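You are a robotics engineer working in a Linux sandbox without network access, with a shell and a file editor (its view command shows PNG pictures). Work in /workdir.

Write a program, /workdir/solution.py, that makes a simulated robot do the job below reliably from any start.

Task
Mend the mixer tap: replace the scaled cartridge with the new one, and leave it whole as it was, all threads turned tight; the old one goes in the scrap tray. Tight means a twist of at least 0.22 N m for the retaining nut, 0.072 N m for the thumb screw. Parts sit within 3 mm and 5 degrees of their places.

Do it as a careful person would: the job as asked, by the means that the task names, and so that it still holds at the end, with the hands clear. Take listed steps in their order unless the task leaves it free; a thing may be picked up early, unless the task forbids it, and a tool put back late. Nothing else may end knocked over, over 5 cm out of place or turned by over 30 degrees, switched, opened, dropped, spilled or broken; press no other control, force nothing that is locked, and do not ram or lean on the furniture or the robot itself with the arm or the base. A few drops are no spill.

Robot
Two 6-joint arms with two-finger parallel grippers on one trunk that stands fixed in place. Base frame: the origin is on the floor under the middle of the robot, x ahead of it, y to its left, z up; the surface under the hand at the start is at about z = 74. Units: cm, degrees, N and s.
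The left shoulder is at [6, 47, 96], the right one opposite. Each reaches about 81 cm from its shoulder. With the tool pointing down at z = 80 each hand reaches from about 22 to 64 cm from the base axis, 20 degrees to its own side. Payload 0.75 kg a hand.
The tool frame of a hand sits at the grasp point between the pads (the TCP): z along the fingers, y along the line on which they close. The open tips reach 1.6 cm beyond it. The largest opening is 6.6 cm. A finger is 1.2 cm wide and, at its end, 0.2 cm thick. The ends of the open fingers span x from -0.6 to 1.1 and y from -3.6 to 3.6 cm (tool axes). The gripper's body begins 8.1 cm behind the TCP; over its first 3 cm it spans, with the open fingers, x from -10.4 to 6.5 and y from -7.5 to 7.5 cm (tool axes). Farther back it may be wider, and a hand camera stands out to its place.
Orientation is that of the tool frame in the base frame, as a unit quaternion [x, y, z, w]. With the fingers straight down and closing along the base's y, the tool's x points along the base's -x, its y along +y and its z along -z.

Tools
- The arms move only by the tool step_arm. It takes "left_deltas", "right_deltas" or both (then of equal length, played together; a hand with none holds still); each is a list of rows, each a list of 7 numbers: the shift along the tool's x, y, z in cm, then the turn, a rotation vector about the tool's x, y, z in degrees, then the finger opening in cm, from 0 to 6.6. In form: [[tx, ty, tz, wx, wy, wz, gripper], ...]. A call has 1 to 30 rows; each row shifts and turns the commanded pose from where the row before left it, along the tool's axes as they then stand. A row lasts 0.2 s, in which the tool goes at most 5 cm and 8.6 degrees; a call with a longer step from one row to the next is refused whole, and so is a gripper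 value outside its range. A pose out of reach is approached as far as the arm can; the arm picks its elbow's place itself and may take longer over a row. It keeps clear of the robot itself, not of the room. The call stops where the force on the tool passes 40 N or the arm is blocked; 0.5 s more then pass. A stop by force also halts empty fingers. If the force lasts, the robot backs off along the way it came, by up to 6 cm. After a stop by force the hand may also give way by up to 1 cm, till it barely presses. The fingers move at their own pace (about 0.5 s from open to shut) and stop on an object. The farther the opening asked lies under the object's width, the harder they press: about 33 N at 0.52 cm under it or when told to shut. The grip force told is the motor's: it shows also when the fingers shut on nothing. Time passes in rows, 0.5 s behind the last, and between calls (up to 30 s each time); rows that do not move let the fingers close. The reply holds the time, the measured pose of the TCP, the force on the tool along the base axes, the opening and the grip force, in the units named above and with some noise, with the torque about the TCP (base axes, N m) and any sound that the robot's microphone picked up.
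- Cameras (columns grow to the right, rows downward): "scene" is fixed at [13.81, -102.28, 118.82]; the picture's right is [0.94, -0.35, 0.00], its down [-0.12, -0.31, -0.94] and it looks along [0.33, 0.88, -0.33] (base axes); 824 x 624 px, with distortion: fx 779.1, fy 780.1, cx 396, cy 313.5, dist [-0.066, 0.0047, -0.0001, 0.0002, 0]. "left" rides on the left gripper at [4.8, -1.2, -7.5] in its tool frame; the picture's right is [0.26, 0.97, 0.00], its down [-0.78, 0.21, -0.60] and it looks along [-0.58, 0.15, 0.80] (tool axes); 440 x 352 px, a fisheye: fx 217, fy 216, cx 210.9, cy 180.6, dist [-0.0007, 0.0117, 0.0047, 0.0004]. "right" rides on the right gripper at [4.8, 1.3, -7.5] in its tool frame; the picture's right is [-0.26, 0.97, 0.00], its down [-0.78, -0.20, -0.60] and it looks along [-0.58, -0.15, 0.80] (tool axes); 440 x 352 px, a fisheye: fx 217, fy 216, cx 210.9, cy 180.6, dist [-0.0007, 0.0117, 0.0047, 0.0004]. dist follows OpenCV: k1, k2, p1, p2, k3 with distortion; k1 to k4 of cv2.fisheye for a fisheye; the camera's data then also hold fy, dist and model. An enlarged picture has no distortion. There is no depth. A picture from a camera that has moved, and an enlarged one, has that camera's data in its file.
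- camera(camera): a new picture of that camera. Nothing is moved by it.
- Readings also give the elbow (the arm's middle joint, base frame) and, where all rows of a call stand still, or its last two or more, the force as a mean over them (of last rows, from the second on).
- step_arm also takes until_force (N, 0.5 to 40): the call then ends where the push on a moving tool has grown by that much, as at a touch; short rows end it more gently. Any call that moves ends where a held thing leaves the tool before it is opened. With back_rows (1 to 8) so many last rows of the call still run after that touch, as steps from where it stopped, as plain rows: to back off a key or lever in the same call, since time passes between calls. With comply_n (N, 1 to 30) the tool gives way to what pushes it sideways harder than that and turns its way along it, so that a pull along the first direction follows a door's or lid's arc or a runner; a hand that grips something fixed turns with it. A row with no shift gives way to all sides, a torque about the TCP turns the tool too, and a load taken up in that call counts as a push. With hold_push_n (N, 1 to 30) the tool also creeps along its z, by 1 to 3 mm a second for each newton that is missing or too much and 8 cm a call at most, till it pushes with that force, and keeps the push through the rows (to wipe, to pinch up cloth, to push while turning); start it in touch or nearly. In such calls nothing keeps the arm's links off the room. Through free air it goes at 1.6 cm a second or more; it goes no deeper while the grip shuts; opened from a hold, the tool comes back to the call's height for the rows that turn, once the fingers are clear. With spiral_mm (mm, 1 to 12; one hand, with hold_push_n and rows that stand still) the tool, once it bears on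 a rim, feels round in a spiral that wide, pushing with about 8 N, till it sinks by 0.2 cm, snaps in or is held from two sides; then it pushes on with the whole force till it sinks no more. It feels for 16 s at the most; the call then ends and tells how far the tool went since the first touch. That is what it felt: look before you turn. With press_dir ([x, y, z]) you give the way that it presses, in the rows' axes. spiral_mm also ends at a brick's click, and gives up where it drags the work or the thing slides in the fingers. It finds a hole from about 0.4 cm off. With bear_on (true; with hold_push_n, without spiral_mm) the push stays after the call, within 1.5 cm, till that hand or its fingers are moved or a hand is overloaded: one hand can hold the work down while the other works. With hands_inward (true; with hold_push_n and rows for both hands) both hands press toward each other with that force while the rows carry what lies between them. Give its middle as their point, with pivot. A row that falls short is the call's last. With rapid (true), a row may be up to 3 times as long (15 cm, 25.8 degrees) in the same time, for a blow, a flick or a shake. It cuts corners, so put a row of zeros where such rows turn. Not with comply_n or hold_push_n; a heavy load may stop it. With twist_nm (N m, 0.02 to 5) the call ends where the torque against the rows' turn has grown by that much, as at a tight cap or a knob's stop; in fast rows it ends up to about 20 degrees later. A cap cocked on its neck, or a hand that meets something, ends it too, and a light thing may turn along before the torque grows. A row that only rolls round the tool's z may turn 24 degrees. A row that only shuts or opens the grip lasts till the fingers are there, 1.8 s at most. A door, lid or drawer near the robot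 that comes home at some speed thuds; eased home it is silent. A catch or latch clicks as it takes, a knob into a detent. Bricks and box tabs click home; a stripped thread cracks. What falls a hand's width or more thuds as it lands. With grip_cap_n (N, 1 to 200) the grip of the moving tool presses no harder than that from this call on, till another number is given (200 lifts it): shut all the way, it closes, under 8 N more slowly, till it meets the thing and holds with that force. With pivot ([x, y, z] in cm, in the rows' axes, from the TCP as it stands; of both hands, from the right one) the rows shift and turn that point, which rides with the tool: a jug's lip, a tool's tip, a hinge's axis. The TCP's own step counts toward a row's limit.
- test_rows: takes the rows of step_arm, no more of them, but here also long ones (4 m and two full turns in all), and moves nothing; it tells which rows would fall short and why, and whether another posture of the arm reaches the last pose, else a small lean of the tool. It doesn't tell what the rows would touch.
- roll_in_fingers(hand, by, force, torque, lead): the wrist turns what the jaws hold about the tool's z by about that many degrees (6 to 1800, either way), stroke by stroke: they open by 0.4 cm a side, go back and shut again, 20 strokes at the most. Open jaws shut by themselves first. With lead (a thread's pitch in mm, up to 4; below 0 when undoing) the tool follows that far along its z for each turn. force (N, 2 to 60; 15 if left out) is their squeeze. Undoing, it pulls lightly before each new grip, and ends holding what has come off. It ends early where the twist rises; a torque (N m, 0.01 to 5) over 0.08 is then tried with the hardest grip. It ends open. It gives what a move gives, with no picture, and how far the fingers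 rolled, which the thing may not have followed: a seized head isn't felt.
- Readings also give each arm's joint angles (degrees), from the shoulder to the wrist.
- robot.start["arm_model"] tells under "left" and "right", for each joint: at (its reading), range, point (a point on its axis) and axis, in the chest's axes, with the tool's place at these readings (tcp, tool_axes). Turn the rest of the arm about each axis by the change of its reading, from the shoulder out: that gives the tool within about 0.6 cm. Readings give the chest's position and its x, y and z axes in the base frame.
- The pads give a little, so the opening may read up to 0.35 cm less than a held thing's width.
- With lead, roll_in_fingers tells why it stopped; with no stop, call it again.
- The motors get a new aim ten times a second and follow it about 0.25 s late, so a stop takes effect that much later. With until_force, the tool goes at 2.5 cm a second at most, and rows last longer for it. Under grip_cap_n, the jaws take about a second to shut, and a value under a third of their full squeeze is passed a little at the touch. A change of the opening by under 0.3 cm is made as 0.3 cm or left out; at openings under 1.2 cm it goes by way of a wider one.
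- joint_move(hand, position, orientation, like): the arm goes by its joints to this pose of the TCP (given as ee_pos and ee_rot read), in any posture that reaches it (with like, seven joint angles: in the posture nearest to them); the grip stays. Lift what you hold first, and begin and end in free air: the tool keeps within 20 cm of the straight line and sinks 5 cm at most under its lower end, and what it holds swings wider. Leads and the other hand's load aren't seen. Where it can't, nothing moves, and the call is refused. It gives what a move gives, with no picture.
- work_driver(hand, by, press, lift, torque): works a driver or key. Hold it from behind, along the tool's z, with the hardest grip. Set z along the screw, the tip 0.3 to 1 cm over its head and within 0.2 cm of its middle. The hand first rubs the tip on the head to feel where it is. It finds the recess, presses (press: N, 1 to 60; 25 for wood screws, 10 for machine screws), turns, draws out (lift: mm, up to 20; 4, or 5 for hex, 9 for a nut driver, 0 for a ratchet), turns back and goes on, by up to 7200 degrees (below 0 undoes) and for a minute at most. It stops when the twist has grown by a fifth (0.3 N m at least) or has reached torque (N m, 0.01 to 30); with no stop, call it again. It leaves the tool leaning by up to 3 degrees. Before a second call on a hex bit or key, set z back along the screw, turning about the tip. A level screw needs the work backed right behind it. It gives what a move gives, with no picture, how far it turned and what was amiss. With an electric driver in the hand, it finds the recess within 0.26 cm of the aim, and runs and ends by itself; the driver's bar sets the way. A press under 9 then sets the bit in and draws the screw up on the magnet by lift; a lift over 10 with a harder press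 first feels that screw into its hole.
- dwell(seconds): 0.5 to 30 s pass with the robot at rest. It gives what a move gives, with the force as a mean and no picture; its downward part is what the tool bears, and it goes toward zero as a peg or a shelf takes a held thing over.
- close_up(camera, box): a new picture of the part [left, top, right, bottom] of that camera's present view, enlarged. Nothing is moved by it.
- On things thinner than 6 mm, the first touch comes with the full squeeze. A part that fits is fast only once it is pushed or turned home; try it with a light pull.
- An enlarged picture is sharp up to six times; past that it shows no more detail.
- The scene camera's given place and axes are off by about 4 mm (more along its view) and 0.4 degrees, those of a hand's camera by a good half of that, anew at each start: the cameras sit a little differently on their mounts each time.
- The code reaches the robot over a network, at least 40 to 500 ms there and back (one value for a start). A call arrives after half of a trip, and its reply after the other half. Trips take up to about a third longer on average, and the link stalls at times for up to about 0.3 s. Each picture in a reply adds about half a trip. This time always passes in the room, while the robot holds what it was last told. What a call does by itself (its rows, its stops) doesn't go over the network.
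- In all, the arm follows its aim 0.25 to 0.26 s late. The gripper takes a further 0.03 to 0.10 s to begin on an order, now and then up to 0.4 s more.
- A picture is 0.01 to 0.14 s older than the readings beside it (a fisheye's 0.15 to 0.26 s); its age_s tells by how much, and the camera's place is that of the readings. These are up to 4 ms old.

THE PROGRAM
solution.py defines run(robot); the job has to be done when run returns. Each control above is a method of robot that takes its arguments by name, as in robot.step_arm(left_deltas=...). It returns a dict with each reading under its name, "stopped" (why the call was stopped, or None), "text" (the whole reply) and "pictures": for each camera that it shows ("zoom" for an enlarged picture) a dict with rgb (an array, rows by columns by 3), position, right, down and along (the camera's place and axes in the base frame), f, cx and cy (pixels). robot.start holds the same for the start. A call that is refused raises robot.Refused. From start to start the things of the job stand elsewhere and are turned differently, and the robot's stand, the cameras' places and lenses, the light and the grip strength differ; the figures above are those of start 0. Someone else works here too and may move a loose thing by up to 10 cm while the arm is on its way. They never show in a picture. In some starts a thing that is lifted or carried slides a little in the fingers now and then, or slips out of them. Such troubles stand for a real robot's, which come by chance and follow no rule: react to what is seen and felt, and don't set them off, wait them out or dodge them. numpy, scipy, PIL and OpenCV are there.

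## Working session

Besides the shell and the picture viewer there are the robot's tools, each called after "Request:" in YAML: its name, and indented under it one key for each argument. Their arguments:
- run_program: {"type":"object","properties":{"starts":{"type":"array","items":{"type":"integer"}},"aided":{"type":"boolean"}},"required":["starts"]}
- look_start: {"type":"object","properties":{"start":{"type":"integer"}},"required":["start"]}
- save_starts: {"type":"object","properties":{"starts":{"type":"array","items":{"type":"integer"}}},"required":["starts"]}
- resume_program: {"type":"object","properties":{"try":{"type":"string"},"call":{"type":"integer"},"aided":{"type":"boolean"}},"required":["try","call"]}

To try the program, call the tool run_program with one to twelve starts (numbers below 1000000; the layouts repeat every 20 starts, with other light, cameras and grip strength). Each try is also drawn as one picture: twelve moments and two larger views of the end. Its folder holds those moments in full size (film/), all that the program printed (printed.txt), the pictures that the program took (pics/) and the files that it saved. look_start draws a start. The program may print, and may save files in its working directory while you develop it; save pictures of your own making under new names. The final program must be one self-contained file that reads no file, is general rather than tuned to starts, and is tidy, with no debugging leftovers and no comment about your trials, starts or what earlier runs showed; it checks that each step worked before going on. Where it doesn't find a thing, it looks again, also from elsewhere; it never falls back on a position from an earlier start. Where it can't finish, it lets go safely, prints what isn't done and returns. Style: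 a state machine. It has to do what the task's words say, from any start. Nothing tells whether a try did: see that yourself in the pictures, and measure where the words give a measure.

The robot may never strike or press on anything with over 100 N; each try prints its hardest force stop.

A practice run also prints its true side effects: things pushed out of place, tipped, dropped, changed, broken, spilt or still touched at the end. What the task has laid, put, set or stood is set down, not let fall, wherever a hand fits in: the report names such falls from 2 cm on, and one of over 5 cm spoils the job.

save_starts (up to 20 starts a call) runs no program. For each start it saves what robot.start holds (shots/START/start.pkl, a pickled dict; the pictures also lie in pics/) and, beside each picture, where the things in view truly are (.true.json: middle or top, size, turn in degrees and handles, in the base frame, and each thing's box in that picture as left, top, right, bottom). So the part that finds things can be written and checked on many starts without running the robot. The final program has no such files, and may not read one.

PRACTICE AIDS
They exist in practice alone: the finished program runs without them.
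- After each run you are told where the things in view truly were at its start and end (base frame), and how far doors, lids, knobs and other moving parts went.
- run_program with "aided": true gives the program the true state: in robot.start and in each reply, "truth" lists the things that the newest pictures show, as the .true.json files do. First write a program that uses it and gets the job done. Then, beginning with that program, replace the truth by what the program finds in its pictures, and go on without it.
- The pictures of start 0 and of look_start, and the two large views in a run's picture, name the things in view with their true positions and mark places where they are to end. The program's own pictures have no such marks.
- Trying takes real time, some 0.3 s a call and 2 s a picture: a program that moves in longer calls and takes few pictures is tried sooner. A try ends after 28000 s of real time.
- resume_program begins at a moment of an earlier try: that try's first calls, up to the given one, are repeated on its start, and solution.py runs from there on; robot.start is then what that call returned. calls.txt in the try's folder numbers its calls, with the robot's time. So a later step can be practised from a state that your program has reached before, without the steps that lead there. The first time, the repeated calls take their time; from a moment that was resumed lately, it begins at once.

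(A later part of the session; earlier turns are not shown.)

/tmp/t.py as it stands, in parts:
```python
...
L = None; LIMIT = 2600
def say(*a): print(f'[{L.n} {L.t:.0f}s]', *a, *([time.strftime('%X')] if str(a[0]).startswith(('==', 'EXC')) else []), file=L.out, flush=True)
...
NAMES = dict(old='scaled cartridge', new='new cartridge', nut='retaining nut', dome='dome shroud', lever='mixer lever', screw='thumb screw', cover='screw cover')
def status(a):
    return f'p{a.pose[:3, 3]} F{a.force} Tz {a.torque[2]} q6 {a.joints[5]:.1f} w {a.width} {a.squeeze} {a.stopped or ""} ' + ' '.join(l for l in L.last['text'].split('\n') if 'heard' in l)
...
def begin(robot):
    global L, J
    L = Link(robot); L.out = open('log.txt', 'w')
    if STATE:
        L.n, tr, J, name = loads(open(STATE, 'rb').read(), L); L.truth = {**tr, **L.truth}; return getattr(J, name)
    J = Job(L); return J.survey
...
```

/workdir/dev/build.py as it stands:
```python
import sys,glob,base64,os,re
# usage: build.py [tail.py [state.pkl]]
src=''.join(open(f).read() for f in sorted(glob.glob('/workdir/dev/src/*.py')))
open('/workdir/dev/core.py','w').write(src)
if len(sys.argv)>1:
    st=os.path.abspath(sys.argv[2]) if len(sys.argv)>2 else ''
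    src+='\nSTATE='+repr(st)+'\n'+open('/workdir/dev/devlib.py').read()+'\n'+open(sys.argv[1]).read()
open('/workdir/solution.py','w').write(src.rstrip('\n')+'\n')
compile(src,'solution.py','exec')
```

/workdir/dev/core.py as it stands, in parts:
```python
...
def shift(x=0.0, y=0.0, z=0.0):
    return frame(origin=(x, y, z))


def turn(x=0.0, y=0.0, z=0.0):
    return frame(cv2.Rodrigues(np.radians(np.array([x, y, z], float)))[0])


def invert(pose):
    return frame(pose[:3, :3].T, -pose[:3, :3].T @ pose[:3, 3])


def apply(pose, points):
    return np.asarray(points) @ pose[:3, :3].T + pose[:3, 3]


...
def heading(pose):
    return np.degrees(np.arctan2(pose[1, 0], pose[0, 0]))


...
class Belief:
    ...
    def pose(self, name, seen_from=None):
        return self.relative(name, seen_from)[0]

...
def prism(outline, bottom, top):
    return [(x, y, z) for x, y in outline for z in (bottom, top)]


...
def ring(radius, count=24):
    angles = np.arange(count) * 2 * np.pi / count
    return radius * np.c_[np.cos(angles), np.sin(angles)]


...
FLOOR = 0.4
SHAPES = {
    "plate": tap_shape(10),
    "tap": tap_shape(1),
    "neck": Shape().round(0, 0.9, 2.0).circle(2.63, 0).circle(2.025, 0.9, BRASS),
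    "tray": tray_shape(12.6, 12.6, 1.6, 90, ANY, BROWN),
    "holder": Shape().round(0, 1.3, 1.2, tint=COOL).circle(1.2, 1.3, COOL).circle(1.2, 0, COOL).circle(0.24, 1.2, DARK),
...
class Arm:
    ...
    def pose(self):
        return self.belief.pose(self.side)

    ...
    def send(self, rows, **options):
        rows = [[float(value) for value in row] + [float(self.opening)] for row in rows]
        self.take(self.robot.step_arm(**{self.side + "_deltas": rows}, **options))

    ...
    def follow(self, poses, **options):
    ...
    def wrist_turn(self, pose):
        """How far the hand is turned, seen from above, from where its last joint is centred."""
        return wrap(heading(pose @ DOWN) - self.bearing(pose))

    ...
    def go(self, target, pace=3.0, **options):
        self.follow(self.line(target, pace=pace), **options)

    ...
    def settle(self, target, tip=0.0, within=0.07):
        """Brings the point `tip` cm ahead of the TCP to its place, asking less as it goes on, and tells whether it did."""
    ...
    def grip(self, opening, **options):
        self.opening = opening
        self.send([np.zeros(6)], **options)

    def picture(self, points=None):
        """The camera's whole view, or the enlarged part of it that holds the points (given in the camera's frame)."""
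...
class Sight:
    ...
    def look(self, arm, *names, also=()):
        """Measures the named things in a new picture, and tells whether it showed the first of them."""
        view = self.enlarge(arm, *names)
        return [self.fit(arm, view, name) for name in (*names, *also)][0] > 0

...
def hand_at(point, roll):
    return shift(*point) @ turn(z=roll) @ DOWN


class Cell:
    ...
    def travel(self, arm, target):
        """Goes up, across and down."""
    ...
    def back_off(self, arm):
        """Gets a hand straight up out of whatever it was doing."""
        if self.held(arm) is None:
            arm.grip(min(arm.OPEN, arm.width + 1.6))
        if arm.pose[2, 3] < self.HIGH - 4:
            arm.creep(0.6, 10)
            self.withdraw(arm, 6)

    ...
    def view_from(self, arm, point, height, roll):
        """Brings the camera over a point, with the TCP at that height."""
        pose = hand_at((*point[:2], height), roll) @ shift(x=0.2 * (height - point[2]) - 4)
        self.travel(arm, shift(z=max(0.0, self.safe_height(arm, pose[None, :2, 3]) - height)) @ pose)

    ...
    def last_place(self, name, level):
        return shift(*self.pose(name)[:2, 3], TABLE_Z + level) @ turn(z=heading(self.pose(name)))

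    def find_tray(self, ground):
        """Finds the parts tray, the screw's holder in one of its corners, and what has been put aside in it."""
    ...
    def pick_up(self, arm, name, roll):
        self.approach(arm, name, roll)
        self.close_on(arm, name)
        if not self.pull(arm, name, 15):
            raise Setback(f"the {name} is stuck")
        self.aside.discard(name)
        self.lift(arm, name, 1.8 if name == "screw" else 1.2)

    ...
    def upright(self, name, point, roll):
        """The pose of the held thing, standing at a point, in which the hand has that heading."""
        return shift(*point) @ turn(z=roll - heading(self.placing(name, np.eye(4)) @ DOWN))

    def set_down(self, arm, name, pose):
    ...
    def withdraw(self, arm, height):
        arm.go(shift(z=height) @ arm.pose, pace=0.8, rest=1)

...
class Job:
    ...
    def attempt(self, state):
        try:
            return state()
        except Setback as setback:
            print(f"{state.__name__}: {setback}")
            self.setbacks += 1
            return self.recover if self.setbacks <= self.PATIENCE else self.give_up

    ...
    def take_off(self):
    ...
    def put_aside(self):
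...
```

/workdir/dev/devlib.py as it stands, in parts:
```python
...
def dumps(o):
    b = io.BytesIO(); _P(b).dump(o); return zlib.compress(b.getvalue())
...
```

View /tmp/m.jpg

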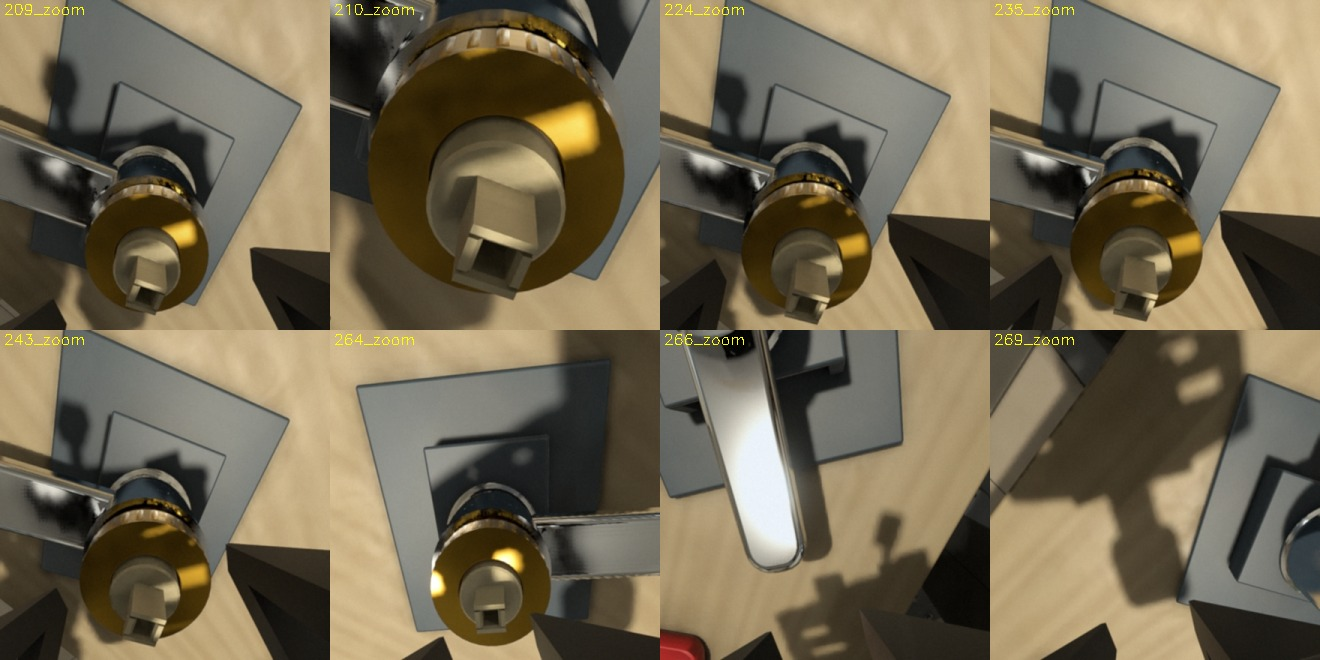

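```bash
cd /workdir; cat dev/raw.py; cat dev/exp2.py; grep -n "STATE\|SETBACK" runs/027_start50/log.txt | cut -c1-200 | tail -22; ls runs/027_start50/*.pkl | tail -30 | xargs -n1 basename | tr '\n' ' '; cat dev/off.py
```

```text
import sys,pickle,zlib,io,cv2,numpy as np
sys.path.insert(0,'/workdir/dev')
exec(open('/workdir/dev/core.py').read()); STATE=''
exec(open('/workdir/dev/devlib.py').read())
ims=[]
for f in sys.argv[3:]:
    d=loads(open(f,'rb').read()); im=d['view'].rgb[:,:,::-1].copy()
    s=int(sys.argv[2]); k=s/max(im.shape[:2]); im=cv2.resize(im,None,fx=k,fy=k,interpolation=cv2.INTER_CUBIC)
    c=np.zeros((s,s,3),np.uint8); c[:im.shape[0],:im.shape[1]]=im[:s,:s]; cv2.putText(c,f[-18:],(2,14),0,.5,(0,255,255)); ims.append(c)
n=int(sys.argv[1]); ims+= [np.zeros_like(ims[0])]*(-len(ims)%n)
cv2.imwrite('/tmp/m.jpg',np.vstack([np.hstack(ims[i:i+n]) for i in range(0,len(ims),n)]))
import os
def drop(job, name, k):
    cell = job.cell; arm = cell.right
    tray = cell.pose('tray')
    spot = dict(new=(2,0), cover=(-7,-7), screw=(0,-5), lever=(3,7), dome=(-7,0), nut=(-7,7), old=(7,-3))[name]
    point = tray[:3, 3] + (*spot, FLOOR)
    h = [3, 6, 9, 12][k % 4]; v = [0, 0, 2.5][k // 4 % 3]
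    pose = cell.upright(name, point + (0, 0, h), -90 if name != 'lever' else -90)
    cell.travel(arm, cell.placing(name, shift(y=1.5*v) @ pose))
    way = arm.pose[:3, :3].T @ np.array([0, -v, 0.])
    w = PARTS[name].width + 0.8
    arm.take(L.step_arm(right_deltas=[[*map(float, way), 0, 0, 0, g] for g in (0, w, w)] + [[0, 0, 0, 0, 0, 0, w]] * 6))
    arm.opening = 6.6
    cell.missing(name)
    cell.back_off(arm)
    cell.view_from(arm, point, 92, -90 + 40 * (k % 5))
    v_ = arm.picture()
    t = L.truth.get(NAMES[name]); say('DROP', name, 'h', h, 'v', v, 'from', point, 'fresh' if NAMES[name] in L.fresh else 'stale', t)
    arm.picture(apply(invert(cell.belief.pose(arm.eye)), point + prism(ring(10, 8), 0, 3)))
    if t: arm.picture(apply(invert(cell.belief.pose(arm.eye)), np.array(t['centre']) + prism(ring(4, 8), -1, 2)))
def run(robot):
    state = begin(robot); job = J; cell = job.cell; arm = cell.right
    k = int(abs(robot.start['right_ee_pos'][0] * 1000 + robot.start['right_ee_pos'][1] * 100)) 
    say('cwd', os.getcwd(), k)
    try:
        while state.__name__ != 'take_off': state = job.attempt(state)
        cell.pick_up(arm, 'new', 0); drop(job, 'new', k)
        for i, name in enumerate(AS_FOUND[::-1]):
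            say('== STATE', name)
            job.take_off()
            open(f'state_{L.n:03d}_drop_{name}.bin', 'wb').write(dumps((L.n, L.truth, job, 'resume')))
            drop(job, name, k + i + 1)
            open(f'state_{L.n:03d}_dropped_{name}.bin', 'wb').write(dumps((L.n, L.truth, job, 'resume')))
    except Exception as e:
        say('EXC', traceback.format_exc()); print('EXC at', L.n, repr(e))
90:[36 108s] !! SETBACK the new is not where it was | truth {'mixer body': ([35.1, -4.1, 80.7], -118.0, 0), 'new cartridge': ([46.8, -42.7, 77.7], -179.0, 0), 'mixer lever': ([33.9, -3.5, 90.7], -118.
93:[46 122s] == STATE cover 14:20:42
107:[61 154s] !! SETBACK the cover is not where it was | truth {'mixer body': ([35.1, -4.1, 80.7], -118.0, 0), 'new cartridge': ([46.8, -42.7, 77.7], -179.0, 0), 'mixer lever': ([33.9, -3.5, 90.7], -1
110:[71 170s] == STATE screw 14:22:06
149:[123 280s] !! SETBACK the screw is not where it was | truth {'mixer body': ([35.1, -4.1, 80.7], -118.0, 0), 'new cartridge': ([46.8, -42.7, 77.7], -179.0, 0), 'mixer lever': ([33.9, -3.5, 90.6], -
152:[134 297s] == STATE lever 14:26:05
165:[150 326s] !! SETBACK the lever left the fingers | truth {'mixer body': ([35.1, -4.1, 80.7], -118.0, 0), 'new cartridge': ([46.8, -42.7, 77.7], -179.0, 0), 'mixer lever': ([38.6, -24.1, 75.1], 128
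013.pkl 015.pkl 016.pkl 018.pkl 021.pkl 022.pkl 024.pkl 034.pkl 044.pkl 045.pkl 046.pkl 048.pkl 049.pkl 059.pkl 069.pkl 070.pkl 071.pkl 073.pkl 074.pkl 082.pkl 092.pkl 100.pkl 108.pkl 120.pkl 132.pkl 133.pkl 134.pkl 136.pkl 137.pkl 149.pkl import glob,os
STATE=''
exec(open('/workdir/dev/core.py').read()); exec(open('/workdir/dev/devlib.py').read())
def load(p):
    f=[x for x in glob.glob('/workdir/runs/'+p) if x.endswith('.pkl')]; assert len(f)==1,(p,f)
    return loads(open(f[0],'rb').read())
def grid(ims,cols,out='/tmp/m.jpg',size=None):
    if size: ims=[cv2.resize(i,(size,int(size*i.shape[0]/i.shape[1])),interpolation=cv2.INTER_AREA) for i in ims]
    h=max(i.shape[0] for i in ims); w=max(i.shape[1] for i in ims); rows=-(-len(ims)//cols)
    M=np.zeros((rows*h,cols*w,3),np.uint8)
    for k,i in enumerate(ims): M[k//cols*h:k//cols*h+i.shape[0],k%cols*w:k%cols*w+i.shape[1]]=i
    cv2.imwrite(out,M)
def rect(view,pose,z,half,n=560,c=(0,0),step=.5):
    """top view of plane z of a frame (pose in camera frame)"""
    u=(np.arange(n)+.5)/n*2*half-half; X,Y=np.meshgrid(u+c[0],-u+c[1]); P=np.stack([X,Y,X*0+z],-1)
    im=np.ascontiguousarray(view.sample(view.project(apply(pose,P)),view.rgb)[:,:,::-1])
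    im=(255*(im/255)**.7).astype(np.uint8)
    for g in np.arange(-12,12,step):
        for h in np.arange(-12,12,step):
            a,b=(g-c[0]+half)/2/half*n,(half-h+c[1])/2/half*n
            if 0<a<n and 0<b<n: cv2.circle(im,(int(a),int(b)),2 if g==0 or h==0 else 1,(0,255,0) if g%1==0 and h%1==0 else (255,0,255),-1)
    return im
def adjust(make,p0,items,free,iters=6,show=True,extra=None):
    """items: (view, pose in cam, cov, blockers)"""
    p=dict(p0); poses=[it[1] for it in items]; fits=[]
    for it in range(iters):
        n=len(free); H=np.diag([1/.15**2]*n); g=-H@np.array([p[k]-p0[k] for k in free]); fits=[]
        for v,M,C,bl in items:
            f=Fit(v,make(**p),M,C,bl); fits.append(f)
            if f.share<.3: continue
            pose=M@from_twist(f.twist); eye=invert(pose)[:3,3]; rows=make(**p).edges(eye); at,normal,tint,motion=f.trace()
            allp=v.project(apply(pose,rows[:,:3])); idx=np.array([np.argmin(np.abs(allp-a).sum(1)) for a in at])
            steps=np.arange(-3,3.1,.25); look=v.edginess(at[:,None]+normal[:,None]*steps[:,None],normal,tint,1.0,True)
            k=look.argmax(1); r=steps[k]; w=np.tanh(np.maximum(look.max(1),0)/.03)*(k>0)*(k<len(steps)-1)/(1+r**2)*min(1,100/len(at))
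            J=[]
            for key in free:
                r2=make(**{**p,key:p[key]+1e-4}).edges(eye)
                J.append(((v.project(apply(pose,r2[idx,:3]))-at)*normal).sum(1)/1e-4 if len(r2)==len(rows) else 0*r)
            J=np.array(J).T; A=np.einsum('ni,nij->nj',normal,motion); S=np.linalg.inv(f.prior)
            Haa=A.T*w@A+S; Hap=A.T*w@J; ga=A.T@(w*r)-S@f.twist
            H+=J.T*w@J-Hap.T@np.linalg.solve(Haa,Hap); g+=J.T@(w*r)-Hap.T@np.linalg.solve(Haa,ga)
        d=np.linalg.solve(H,g)
        for k,x in zip(free,d): p[k]+=x*1.3
    print({k:(round(float(p[k]),3),round(float(s),3)) for k,s in zip(free,np.sqrt(np.diag(np.linalg.inv(H))))})
    for f in fits: print('  n',f.count,'share %.2f'%f.share,f.count and 'sur %.1f'%f.surprise,f.twist)
    return p,[overlay(it[0],[f],1) for it,f in zip(items,fits)]
```

```bash
cd /workdir/dev; cat > exp3.py <<'E'
import os
def truth_of(cell, arm, name, tag, point):
    arm.picture(apply(invert(cell.belief.pose(arm.eye)), np.array(point) + prism(ring(6, 8), -3, 3)))
    t = L.fresh.get(NAMES[name]); say('T', tag, name, t and (t['centre'], t['foot_top_z'], t['yaw'], t['tilt']), status(arm))
def arc(name, grip, ground, angles):
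    """positions of the grip point as the thing rolls about ground's x axis"""
    corners = SHAPES[name].corners - grip
    h = np.array([-apply(turn(x=a), corners)[:, 2].min() for a in angles])
    y = grip[1] - np.r_[0, np.cumsum((h[1:] + h[:-1]) / 2 * np.radians(np.diff(angles)))]
    return apply(ground, np.c_[0 * y, y, h])
def tumble(cell, arm, name, grip, total, cap, width, low, tag):
    ground = cell.pose(name); roll = heading(ground) + 90
    if abs(arm.wrist_turn(hand_at(ground[:3, 3], roll))) > 160: roll += 180
    if name == 'new' and abs(arm.wrist_turn(hand_at(ground[:3, 3], roll))) > 160: roll += 180
    pts = arc(name, np.array(grip, float), ground, np.linspace(0, total, int(abs(total) / 5) + 1))
    tools = [hand_at(p + (0, 0, 1.15), roll) for p in pts]
    arm.opening = width + 1.6
    cell.travel(arm, shift(z=3) @ tools[0]); cell.sight.look(arm, name)
    d = cell.pose(name)[:3, 3] - ground[:3, 3]; tools = [shift(*d) @ t for t in tools]; pts = pts + d
    for rep, order in enumerate((1, -1)):
        way = tools[::order]; n = len(way); P = pts[::order]
        arm.go(shift(z=0.2) @ way[0], pace=0.5); arm.settle(way[0], 1.6)
        arm.grip(0, grip_cap_n=cap if rep else 3); arm.send([np.zeros(6)] * 3)
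        truth_of(cell, arm, name, f'{tag} {rep} gripped cap {cap if rep else 3}', P[0])
        cuts = [1, n // 4, n // 2, 3 * n // 4, n]
        for a, b in zip(cuts, cuts[1:]):
            arm.follow([shift(z=-low * min(1, i / 4, (n - 1 - i) / 4)) @ way[i] for i in range(a, b)], rest=1)
            truth_of(cell, arm, name, f'{tag} {rep} at {abs(total) * (b - 1) / (n - 1):.0f}', P[b - 1])
        arm.grip(width + 1.6, grip_cap_n=200)
        arm.go(shift(z=3) @ way[-1], pace=.8, rest=1)
        truth_of(cell, arm, name, f'{tag} {rep} released', P[-1])
        if rep == 0:
            for sw in (40, -100):
                cell.view_from(arm, P[-1], 90, -40 + sw); arm.picture(); truth_of(cell, arm, name, f'{tag} view', P[-1])
            open(f'state_{L.n:03d}_tipped_{name}.bin', 'wb').write(dumps((L.n, L.truth, J, 'resume')))
            cell.travel(arm, shift(z=3) @ way[-1])
    cell.withdraw(arm, 6)
def run(robot):
    state = begin(robot); job = J; cell = job.cell; arm = cell.right
    k = int(os.getcwd().split('start')[-1])
    cap = [1, 2, 4, 8][k % 4]; low = [0.05, 0.2][k // 4 % 2]
    say('cap', cap, 'low', low)
    try:
        while state.__name__ != 'take_off': state = job.attempt(state)
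        tray = cell.pose('tray')[:3, 3]
        cell.pick_up(arm, 'new', 0)
        cell.set_down(arm, 'new', cell.upright('new', tray + (0, 0, FLOOR), -90))
        tumble(cell, arm, 'new', (0, 0, 5.9), 88, cap, 1.0, low, 'C')
        cell.sight.things.discard('new')
        cell.belief.local['new'] = cell.belief.local['new']
        try:
            cell.find_tray(cell.last_place('tray', 0)); cell.pick_up(arm, 'new', 0)
            cell.set_down(arm, 'new', cell.upright('new', tray + (-8, -8, FLOOR), -90))
        except Exception: cell.back_off(arm)
        for name in ('cover', 'screw'):
            job.take_off()
            if name == 'screw': job.put_aside()
            else: cell.set_down(arm, name, cell.upright(name, tray + (-8, 8, FLOOR), -90))
        job.take_off()
        cell.set_down(arm, 'lever', shift(*(tray + (0, 1, FLOOR))) @ turn(z=180))
        open(f'state_{L.n:03d}_lever_down.bin', 'wb').write(dumps((L.n, L.truth, J, 'resume')))
        tumble(cell, arm, 'lever', (0, -7.3, 2.3), -178, cap, 2.1, low, 'V')
    except Exception as e:
        say('EXC', traceback.format_exc()); print('EXC at', L.n, repr(e))
E
cat tail.py exp3.py > /tmp/t.py; cd /workdir; python3 dev/build.py /tmp/t.py
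```

```text
(no output)
```

Request:
run_program:
  starts: [40,41,42,43,44,45,46,47]
  aided: true

```text
start 40: the program ran to its end; ended at 456 s after 281 calls; force stops 4, the hardest at 44 N; side effects: none; picture: runs/029_start40/film.png
truly, at the start (base frame, cm): mixer body middle [39.0, -11.0, 80.7], turned -146.0 degrees; new cartridge middle [55.5, -55.8, 77.7], turned -88.0 degrees; mixer lever middle [38.2, -9.8, 90.7], turned -146.0 degrees; dome shroud middle [40.0, -12.6, 87.8], turned -146.0 degrees; screw cover middle [40.0, -12.6, 92.2], turned -146.0 degrees; scrap top [42.9, 16.4, 74.4], turned -79.0 degrees; scrap tray middle [42.9, 16.4, 75.5], turned -79.0 degrees
truly, at the end (base frame, cm): mixer body middle [39.0, -11.0, 80.7], turned -146.0 degrees; new cartridge middle [39.4, -56.2, 77.7], turned 92.0 degrees; mixer lever middle [45.9, -58.7, 75.9], turned -178.0 degrees; dome shroud middle [40.0, -12.6, 87.8], turned -146.0 degrees; thumb screw middle [55.7, -39.5, 75.6], turned 85.0 degrees; screw cover middle [39.5, -40.1, 75.1], turned -177.0 degrees; scaled cartridge middle [40.0, -12.6, 87.7], turned -146.0 degrees; scrap top [42.9, 16.4, 74.4], turned -79.0 degrees; brown parts tray middle [47.5, -48.3, 74.8], turned -88.0 degrees; tap leaflet middle [75.6, -15.8, 87.3], turned -83.0 degrees; scrap tray middle [42.9, 16.4, 75.5], turned -79.0 degrees

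start 41: the program ran to its end; ended at 64 s after 24 calls; force stops 0; side effects: none; picture: runs/029_start41/film.png
truly, at the start (base frame, cm): mixer body middle [40.0, -13.9, 80.7], turned -102.0 degrees; new cartridge middle [49.6, -63.2, 77.7], turned -85.0 degrees; mixer lever middle [38.6, -13.6, 90.7], turned -102.0 degrees; dome shroud middle [41.9, -14.3, 87.8], turned -102.0 degrees; screw cover middle [41.9, -14.3, 92.2], turned -102.0 degrees; scrap top [35.3, 8.7, 74.4], turned -87.0 degrees; scrap tray middle [35.3, 8.7, 75.5], turned -87.0 degrees; tap leaflet middle [67.6, -28.2, 87.3], turned -92.0 degrees
truly, at the end (base frame, cm): mixer body middle [40.0, -13.9, 80.7], turned -102.0 degrees; new cartridge middle [46.0, -56.8, 77.7], turned -83.0 degrees; mixer lever middle [38.6, -13.6, 90.7], turned -102.0 degrees; dome shroud middle [41.9, -14.3, 87.8], turned -102.0 degrees; screw cover middle [41.9, -14.3, 92.2], turned -102.0 degrees; scrap top [35.3, 8.7, 74.4], turned -87.0 degrees; brown parts tray middle [41.0, -55.9, 74.8], turned -85.0 degrees; tap leaflet middle [67.6, -28.2, 87.3], turned -92.0 degrees; small washing tub middle [88.0, -66.5, 78.5], turned -90.0 degrees; yellow t-shirt middle [88.3, -65.6, 77.6], its own corners (two of the hem, then the upper outer ends) [[80.4, -66.0, 74.5], [87.6, -65.2, 74.5], [93.2, -75.4, 74.5], [82.8, -57.9, 74.5]], the middle of its top edge [96.7, -67.9, 74.9], 21% lying open; scrap tray middle [35.3, 8.7, 75.5], turned -87.0 degrees
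EXC at 24 Setback('the new is not where it was')

start 42: the program ran to its end; ended at 498 s after 289 calls; force stops 3, the hardest at 51 N; side effects: none; picture: runs/029_start42/film.png
truly, at the start (base frame, cm): mixer body middle [37.7, 0.2, 80.7], turned -95.0 degrees; new cartridge middle [48.0, -47.1, 77.7], turned -105.0 degrees; mixer lever middle [36.3, 0.3, 90.7], turned -95.0 degrees; dome shroud middle [39.6, 0.0, 87.8], turned -95.0 degrees; screw cover middle [39.6, 0.0, 92.2], turned -95.0 degrees; scrap top [39.2, 26.3, 74.4], turned -111.0 degrees; scrap tray middle [39.2, 26.3, 75.5], turned -111.0 degrees
truly, at the end (base frame, cm): mixer body middle [37.7, 0.2, 80.7], turned -95.0 degrees; new cartridge middle [34.7, -45.7, 77.7], turned 91.0 degrees; mixer lever middle [42.0, -46.9, 75.9], turned 178.0 degrees; dome shroud middle [39.6, 0.0, 87.8], turned -95.0 degrees; thumb screw middle [53.0, -31.3, 75.6], turned 137.0 degrees; screw cover middle [34.3, -29.4, 75.1], turned -179.0 degrees; scaled cartridge middle [39.6, 0.0, 87.7], turned -95.0 degrees; scrap top [39.2, 26.3, 74.4], turned -111.0 degrees; brown parts tray middle [42.6, -37.3, 74.8], turned -105.0 degrees; scrap tray middle [39.2, 26.3, 75.5], turned -111.0 degrees; tap leaflet middle [73.8, -4.5, 87.3], turned -86.0 degrees

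start 43: the program ran to its end; ended at 484 s after 313 calls; force stops 2, the hardest at 45 N; side effects: none; picture: runs/029_start43/film.png
truly, at the start (base frame, cm): mixer body middle [41.6, -12.6, 80.7], turned -159.0 degrees; new cartridge middle [53.4, -53.6, 77.7], turned -87.0 degrees; mixer lever middle [41.1, -11.3, 90.7], turned -159.0 degrees; dome shroud middle [42.3, -14.4, 87.8], turned -159.0 degrees; screw cover middle [42.3, -14.4, 92.2], turned -159.0 degrees; scrap top [45.0, 18.3, 74.4], turned -62.0 degrees; scrap tray middle [45.0, 18.3, 75.5], turned -62.0 degrees
truly, at the end (base frame, cm): mixer body middle [41.6, -12.6, 80.7], turned -159.0 degrees; new cartridge middle [36.8, -54.0, 77.7], turned 89.0 degrees; mixer lever middle [44.2, -55.3, 75.9], turned -180.0 degrees; dome shroud middle [42.3, -14.4, 87.8], turned -159.0 degrees; thumb screw middle [53.3, -37.2, 75.6], turned 76.0 degrees; screw cover middle [37.1, -37.8, 75.1], turned -180.0 degrees; scaled cartridge middle [42.3, -14.4, 87.7], turned -159.0 degrees; scrap top [45.0, 18.3, 74.4], turned -62.0 degrees; brown parts tray middle [45.3, -46.2, 74.8], turned -87.0 degrees; teal parts tray middle [46.0, -24.0, 60.4], turned -90.0 degrees; scrap tray middle [45.0, 18.3, 75.5], turned -62.0 degrees; tap leaflet middle [78.1, -17.5, 87.3], turned -103.0 degrees; powder drawer middle [41.0, 28.6, 62.7], turned -90.0 degrees

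start 44: the program ran to its end; ended at 585 s after 279 calls; force stops 6, the hardest at 54 N; side effects: none; picture: runs/029_start44/film.png
truly, at the start (base frame, cm): mixer body middle [37.9, -12.7, 80.7], turned -132.0 degrees; new cartridge middle [44.9, -57.7, 77.7], turned -94.0 degrees; mixer lever middle [36.9, -11.8, 90.7], turned -132.0 degrees; dome shroud middle [39.4, -14.0, 87.8], turned -132.0 degrees; screw cover middle [39.4, -14.0, 92.2], turned -132.0 degrees; scrap top [35.8, 18.0, 74.4], turned -105.0 degrees; scrap tray middle [35.8, 18.0, 75.5], turned -105.0 degrees
truly, at the end (base frame, cm): mixer body middle [37.9, -12.8, 80.7], turned -132.0 degrees; new cartridge middle [29.2, -57.4, 77.7], turned 87.0 degrees; mixer lever middle [36.0, -58.9, 75.9], turned 178.0 degrees; dome shroud middle [39.4, -14.1, 87.8], turned -132.0 degrees; thumb screw middle [47.0, -41.3, 75.6], turned 94.0 degrees; screw cover middle [29.9, -41.1, 75.1], turned 178.0 degrees; scaled cartridge middle [39.4, -14.1, 87.7], turned -132.0 degrees; scrap top [35.8, 18.0, 74.4], turned -105.0 degrees; brown parts tray middle [37.8, -49.1, 74.8], turned -94.0 degrees; scrap tray middle [35.8, 18.0, 75.5], turned -105.0 degrees; tap leaflet middle [69.2, -10.4, 87.3], turned -79.0 degrees

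start 45: the program ran to its end; ended at 472 s after 283 calls; force stops 7, the hardest at 50 N; side effects: none; picture: runs/029_start45/film.png
truly, at the start (base frame, cm): mixer body middle [42.7, -7.4, 80.7], turned -175.0 degrees; new cartridge middle [44.7, -59.0, 77.7], turned -100.0 degrees; mixer lever middle [42.5, -6.0, 90.7], turned -175.0 degrees; dome shroud middle [42.9, -9.4, 87.8], turned -175.0 degrees; screw cover middle [42.9, -9.4, 92.2], turned -175.0 degrees; scrap top [36.2, 16.2, 74.4], turned -87.0 degrees; scrap tray middle [36.2, 16.2, 75.5], turned -87.0 degrees; tap leaflet middle [66.3, -18.2, 87.3], turned -94.0 degrees; brown parts tray middle [38.3, -49.7, 74.8], turned -100.0 degrees
truly, at the end (base frame, cm): mixer body middle [42.7, -7.4, 80.7], turned -175.0 degrees; new cartridge middle [30.2, -58.1, 77.7], turned 89.0 degrees; mixer lever middle [38.8, -58.9, 75.9], turned 174.0 degrees; dome shroud middle [42.9, -9.4, 87.8], turned -175.0 degrees; thumb screw middle [48.4, -43.0, 75.6], turned 57.0 degrees; screw cover middle [30.1, -42.1, 75.1], turned 180.0 degrees; scaled cartridge middle [42.9, -9.4, 87.7], turned -175.0 degrees; scrap top [36.2, 16.2, 74.4], turned -87.0 degrees; brown parts tray middle [38.5, -49.9, 74.8], turned -100.0 degrees; scrap tray middle [36.2, 16.2, 75.5], turned -87.0 degrees; tap leaflet middle [66.3, -18.2, 87.3], turned -94.0 degrees

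start 46: the program ran to its end; ended at 461 s after 285 calls; force stops 4, the hardest at 50 N; side effects: none; picture: runs/029_start46/film.png
truly, at the start (base frame, cm): mixer body middle [37.5, -9.4, 80.7], turned -142.0 degrees; new cartridge middle [44.3, -52.3, 77.7], turned -107.0 degrees; mixer lever middle [36.7, -8.3, 90.7], turned -142.0 degrees; dome shroud middle [38.7, -10.9, 87.8], turned -142.0 degrees; screw cover middle [38.7, -10.9, 92.2], turned -142.0 degrees; scrap top [34.4, 20.6, 74.4], turned -94.0 degrees; scrap tray middle [34.4, 20.6, 75.5], turned -94.0 degrees; brown parts tray middle [38.9, -42.3, 74.8], turned -107.0 degrees
truly, at the end (base frame, cm): mixer body middle [37.5, -9.4, 80.7], turned -142.0 degrees; new cartridge middle [30.8, -50.2, 77.7], turned 89.0 degrees; mixer lever middle [33.4, -51.0, 76.3], turned 56.0 degrees; dome shroud middle [38.7, -10.9, 87.8], turned -142.0 degrees; thumb screw middle [49.7, -36.8, 75.6], turned 86.0 degrees; screw cover middle [30.9, -34.2, 75.1], turned -180.0 degrees; scaled cartridge middle [38.7, -10.9, 87.7], turned -142.0 degrees; scrap top [34.4, 20.6, 74.4], turned -94.0 degrees; brown parts tray middle [39.1, -42.5, 74.8], turned -107.0 degrees; scrap tray middle [34.4, 20.6, 75.5], turned -94.0 degrees; tap leaflet middle [68.3, -14.9, 87.3], turned -89.0 degrees; powder drawer middle [31.0, 28.6, 62.7], turned -90.0 degrees

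start 47: the program ran to its end; ended at 64 s after 24 calls; force stops 0; side effects: none; picture: runs/029_start47/film.png
truly, at the start (base frame, cm): mixer body middle [44.1, -7.9, 80.7], turned -153.0 degrees; new cartridge middle [43.8, -47.0, 77.7], turned -98.0 degrees; mixer lever middle [43.4, -6.7, 90.7], turned -153.0 degrees; dome shroud middle [44.9, -9.7, 87.8], turned -153.0 degrees; screw cover middle [44.9, -9.7, 92.2], turned -153.0 degrees; scrap top [36.3, 25.1, 74.4], turned -100.0 degrees; scrap tray middle [36.3, 25.1, 75.5], turned -100.0 degrees; brown parts tray middle [37.1, -37.9, 74.8], turned -98.0 degrees
truly, at the end (base frame, cm): mixer body middle [44.1, -7.9, 80.7], turned -153.0 degrees; new cartridge middle [45.0, -40.3, 77.7], turned -92.0 degrees; mixer lever middle [43.4, -6.7, 90.7], turned -153.0 degrees; dome shroud middle [44.9, -9.7, 87.8], turned -153.0 degrees; screw cover middle [44.9, -9.7, 92.2], turned -153.0 degrees; scrap top [36.3, 25.1, 74.4], turned -100.0 degrees; brown parts tray middle [37.1, -37.9, 74.8], turned -98.0 degrees; scrap tray middle [36.3, 25.1, 75.5], turned -100.0 degrees
EXC at 24 Setback('the new is not where it was')
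```

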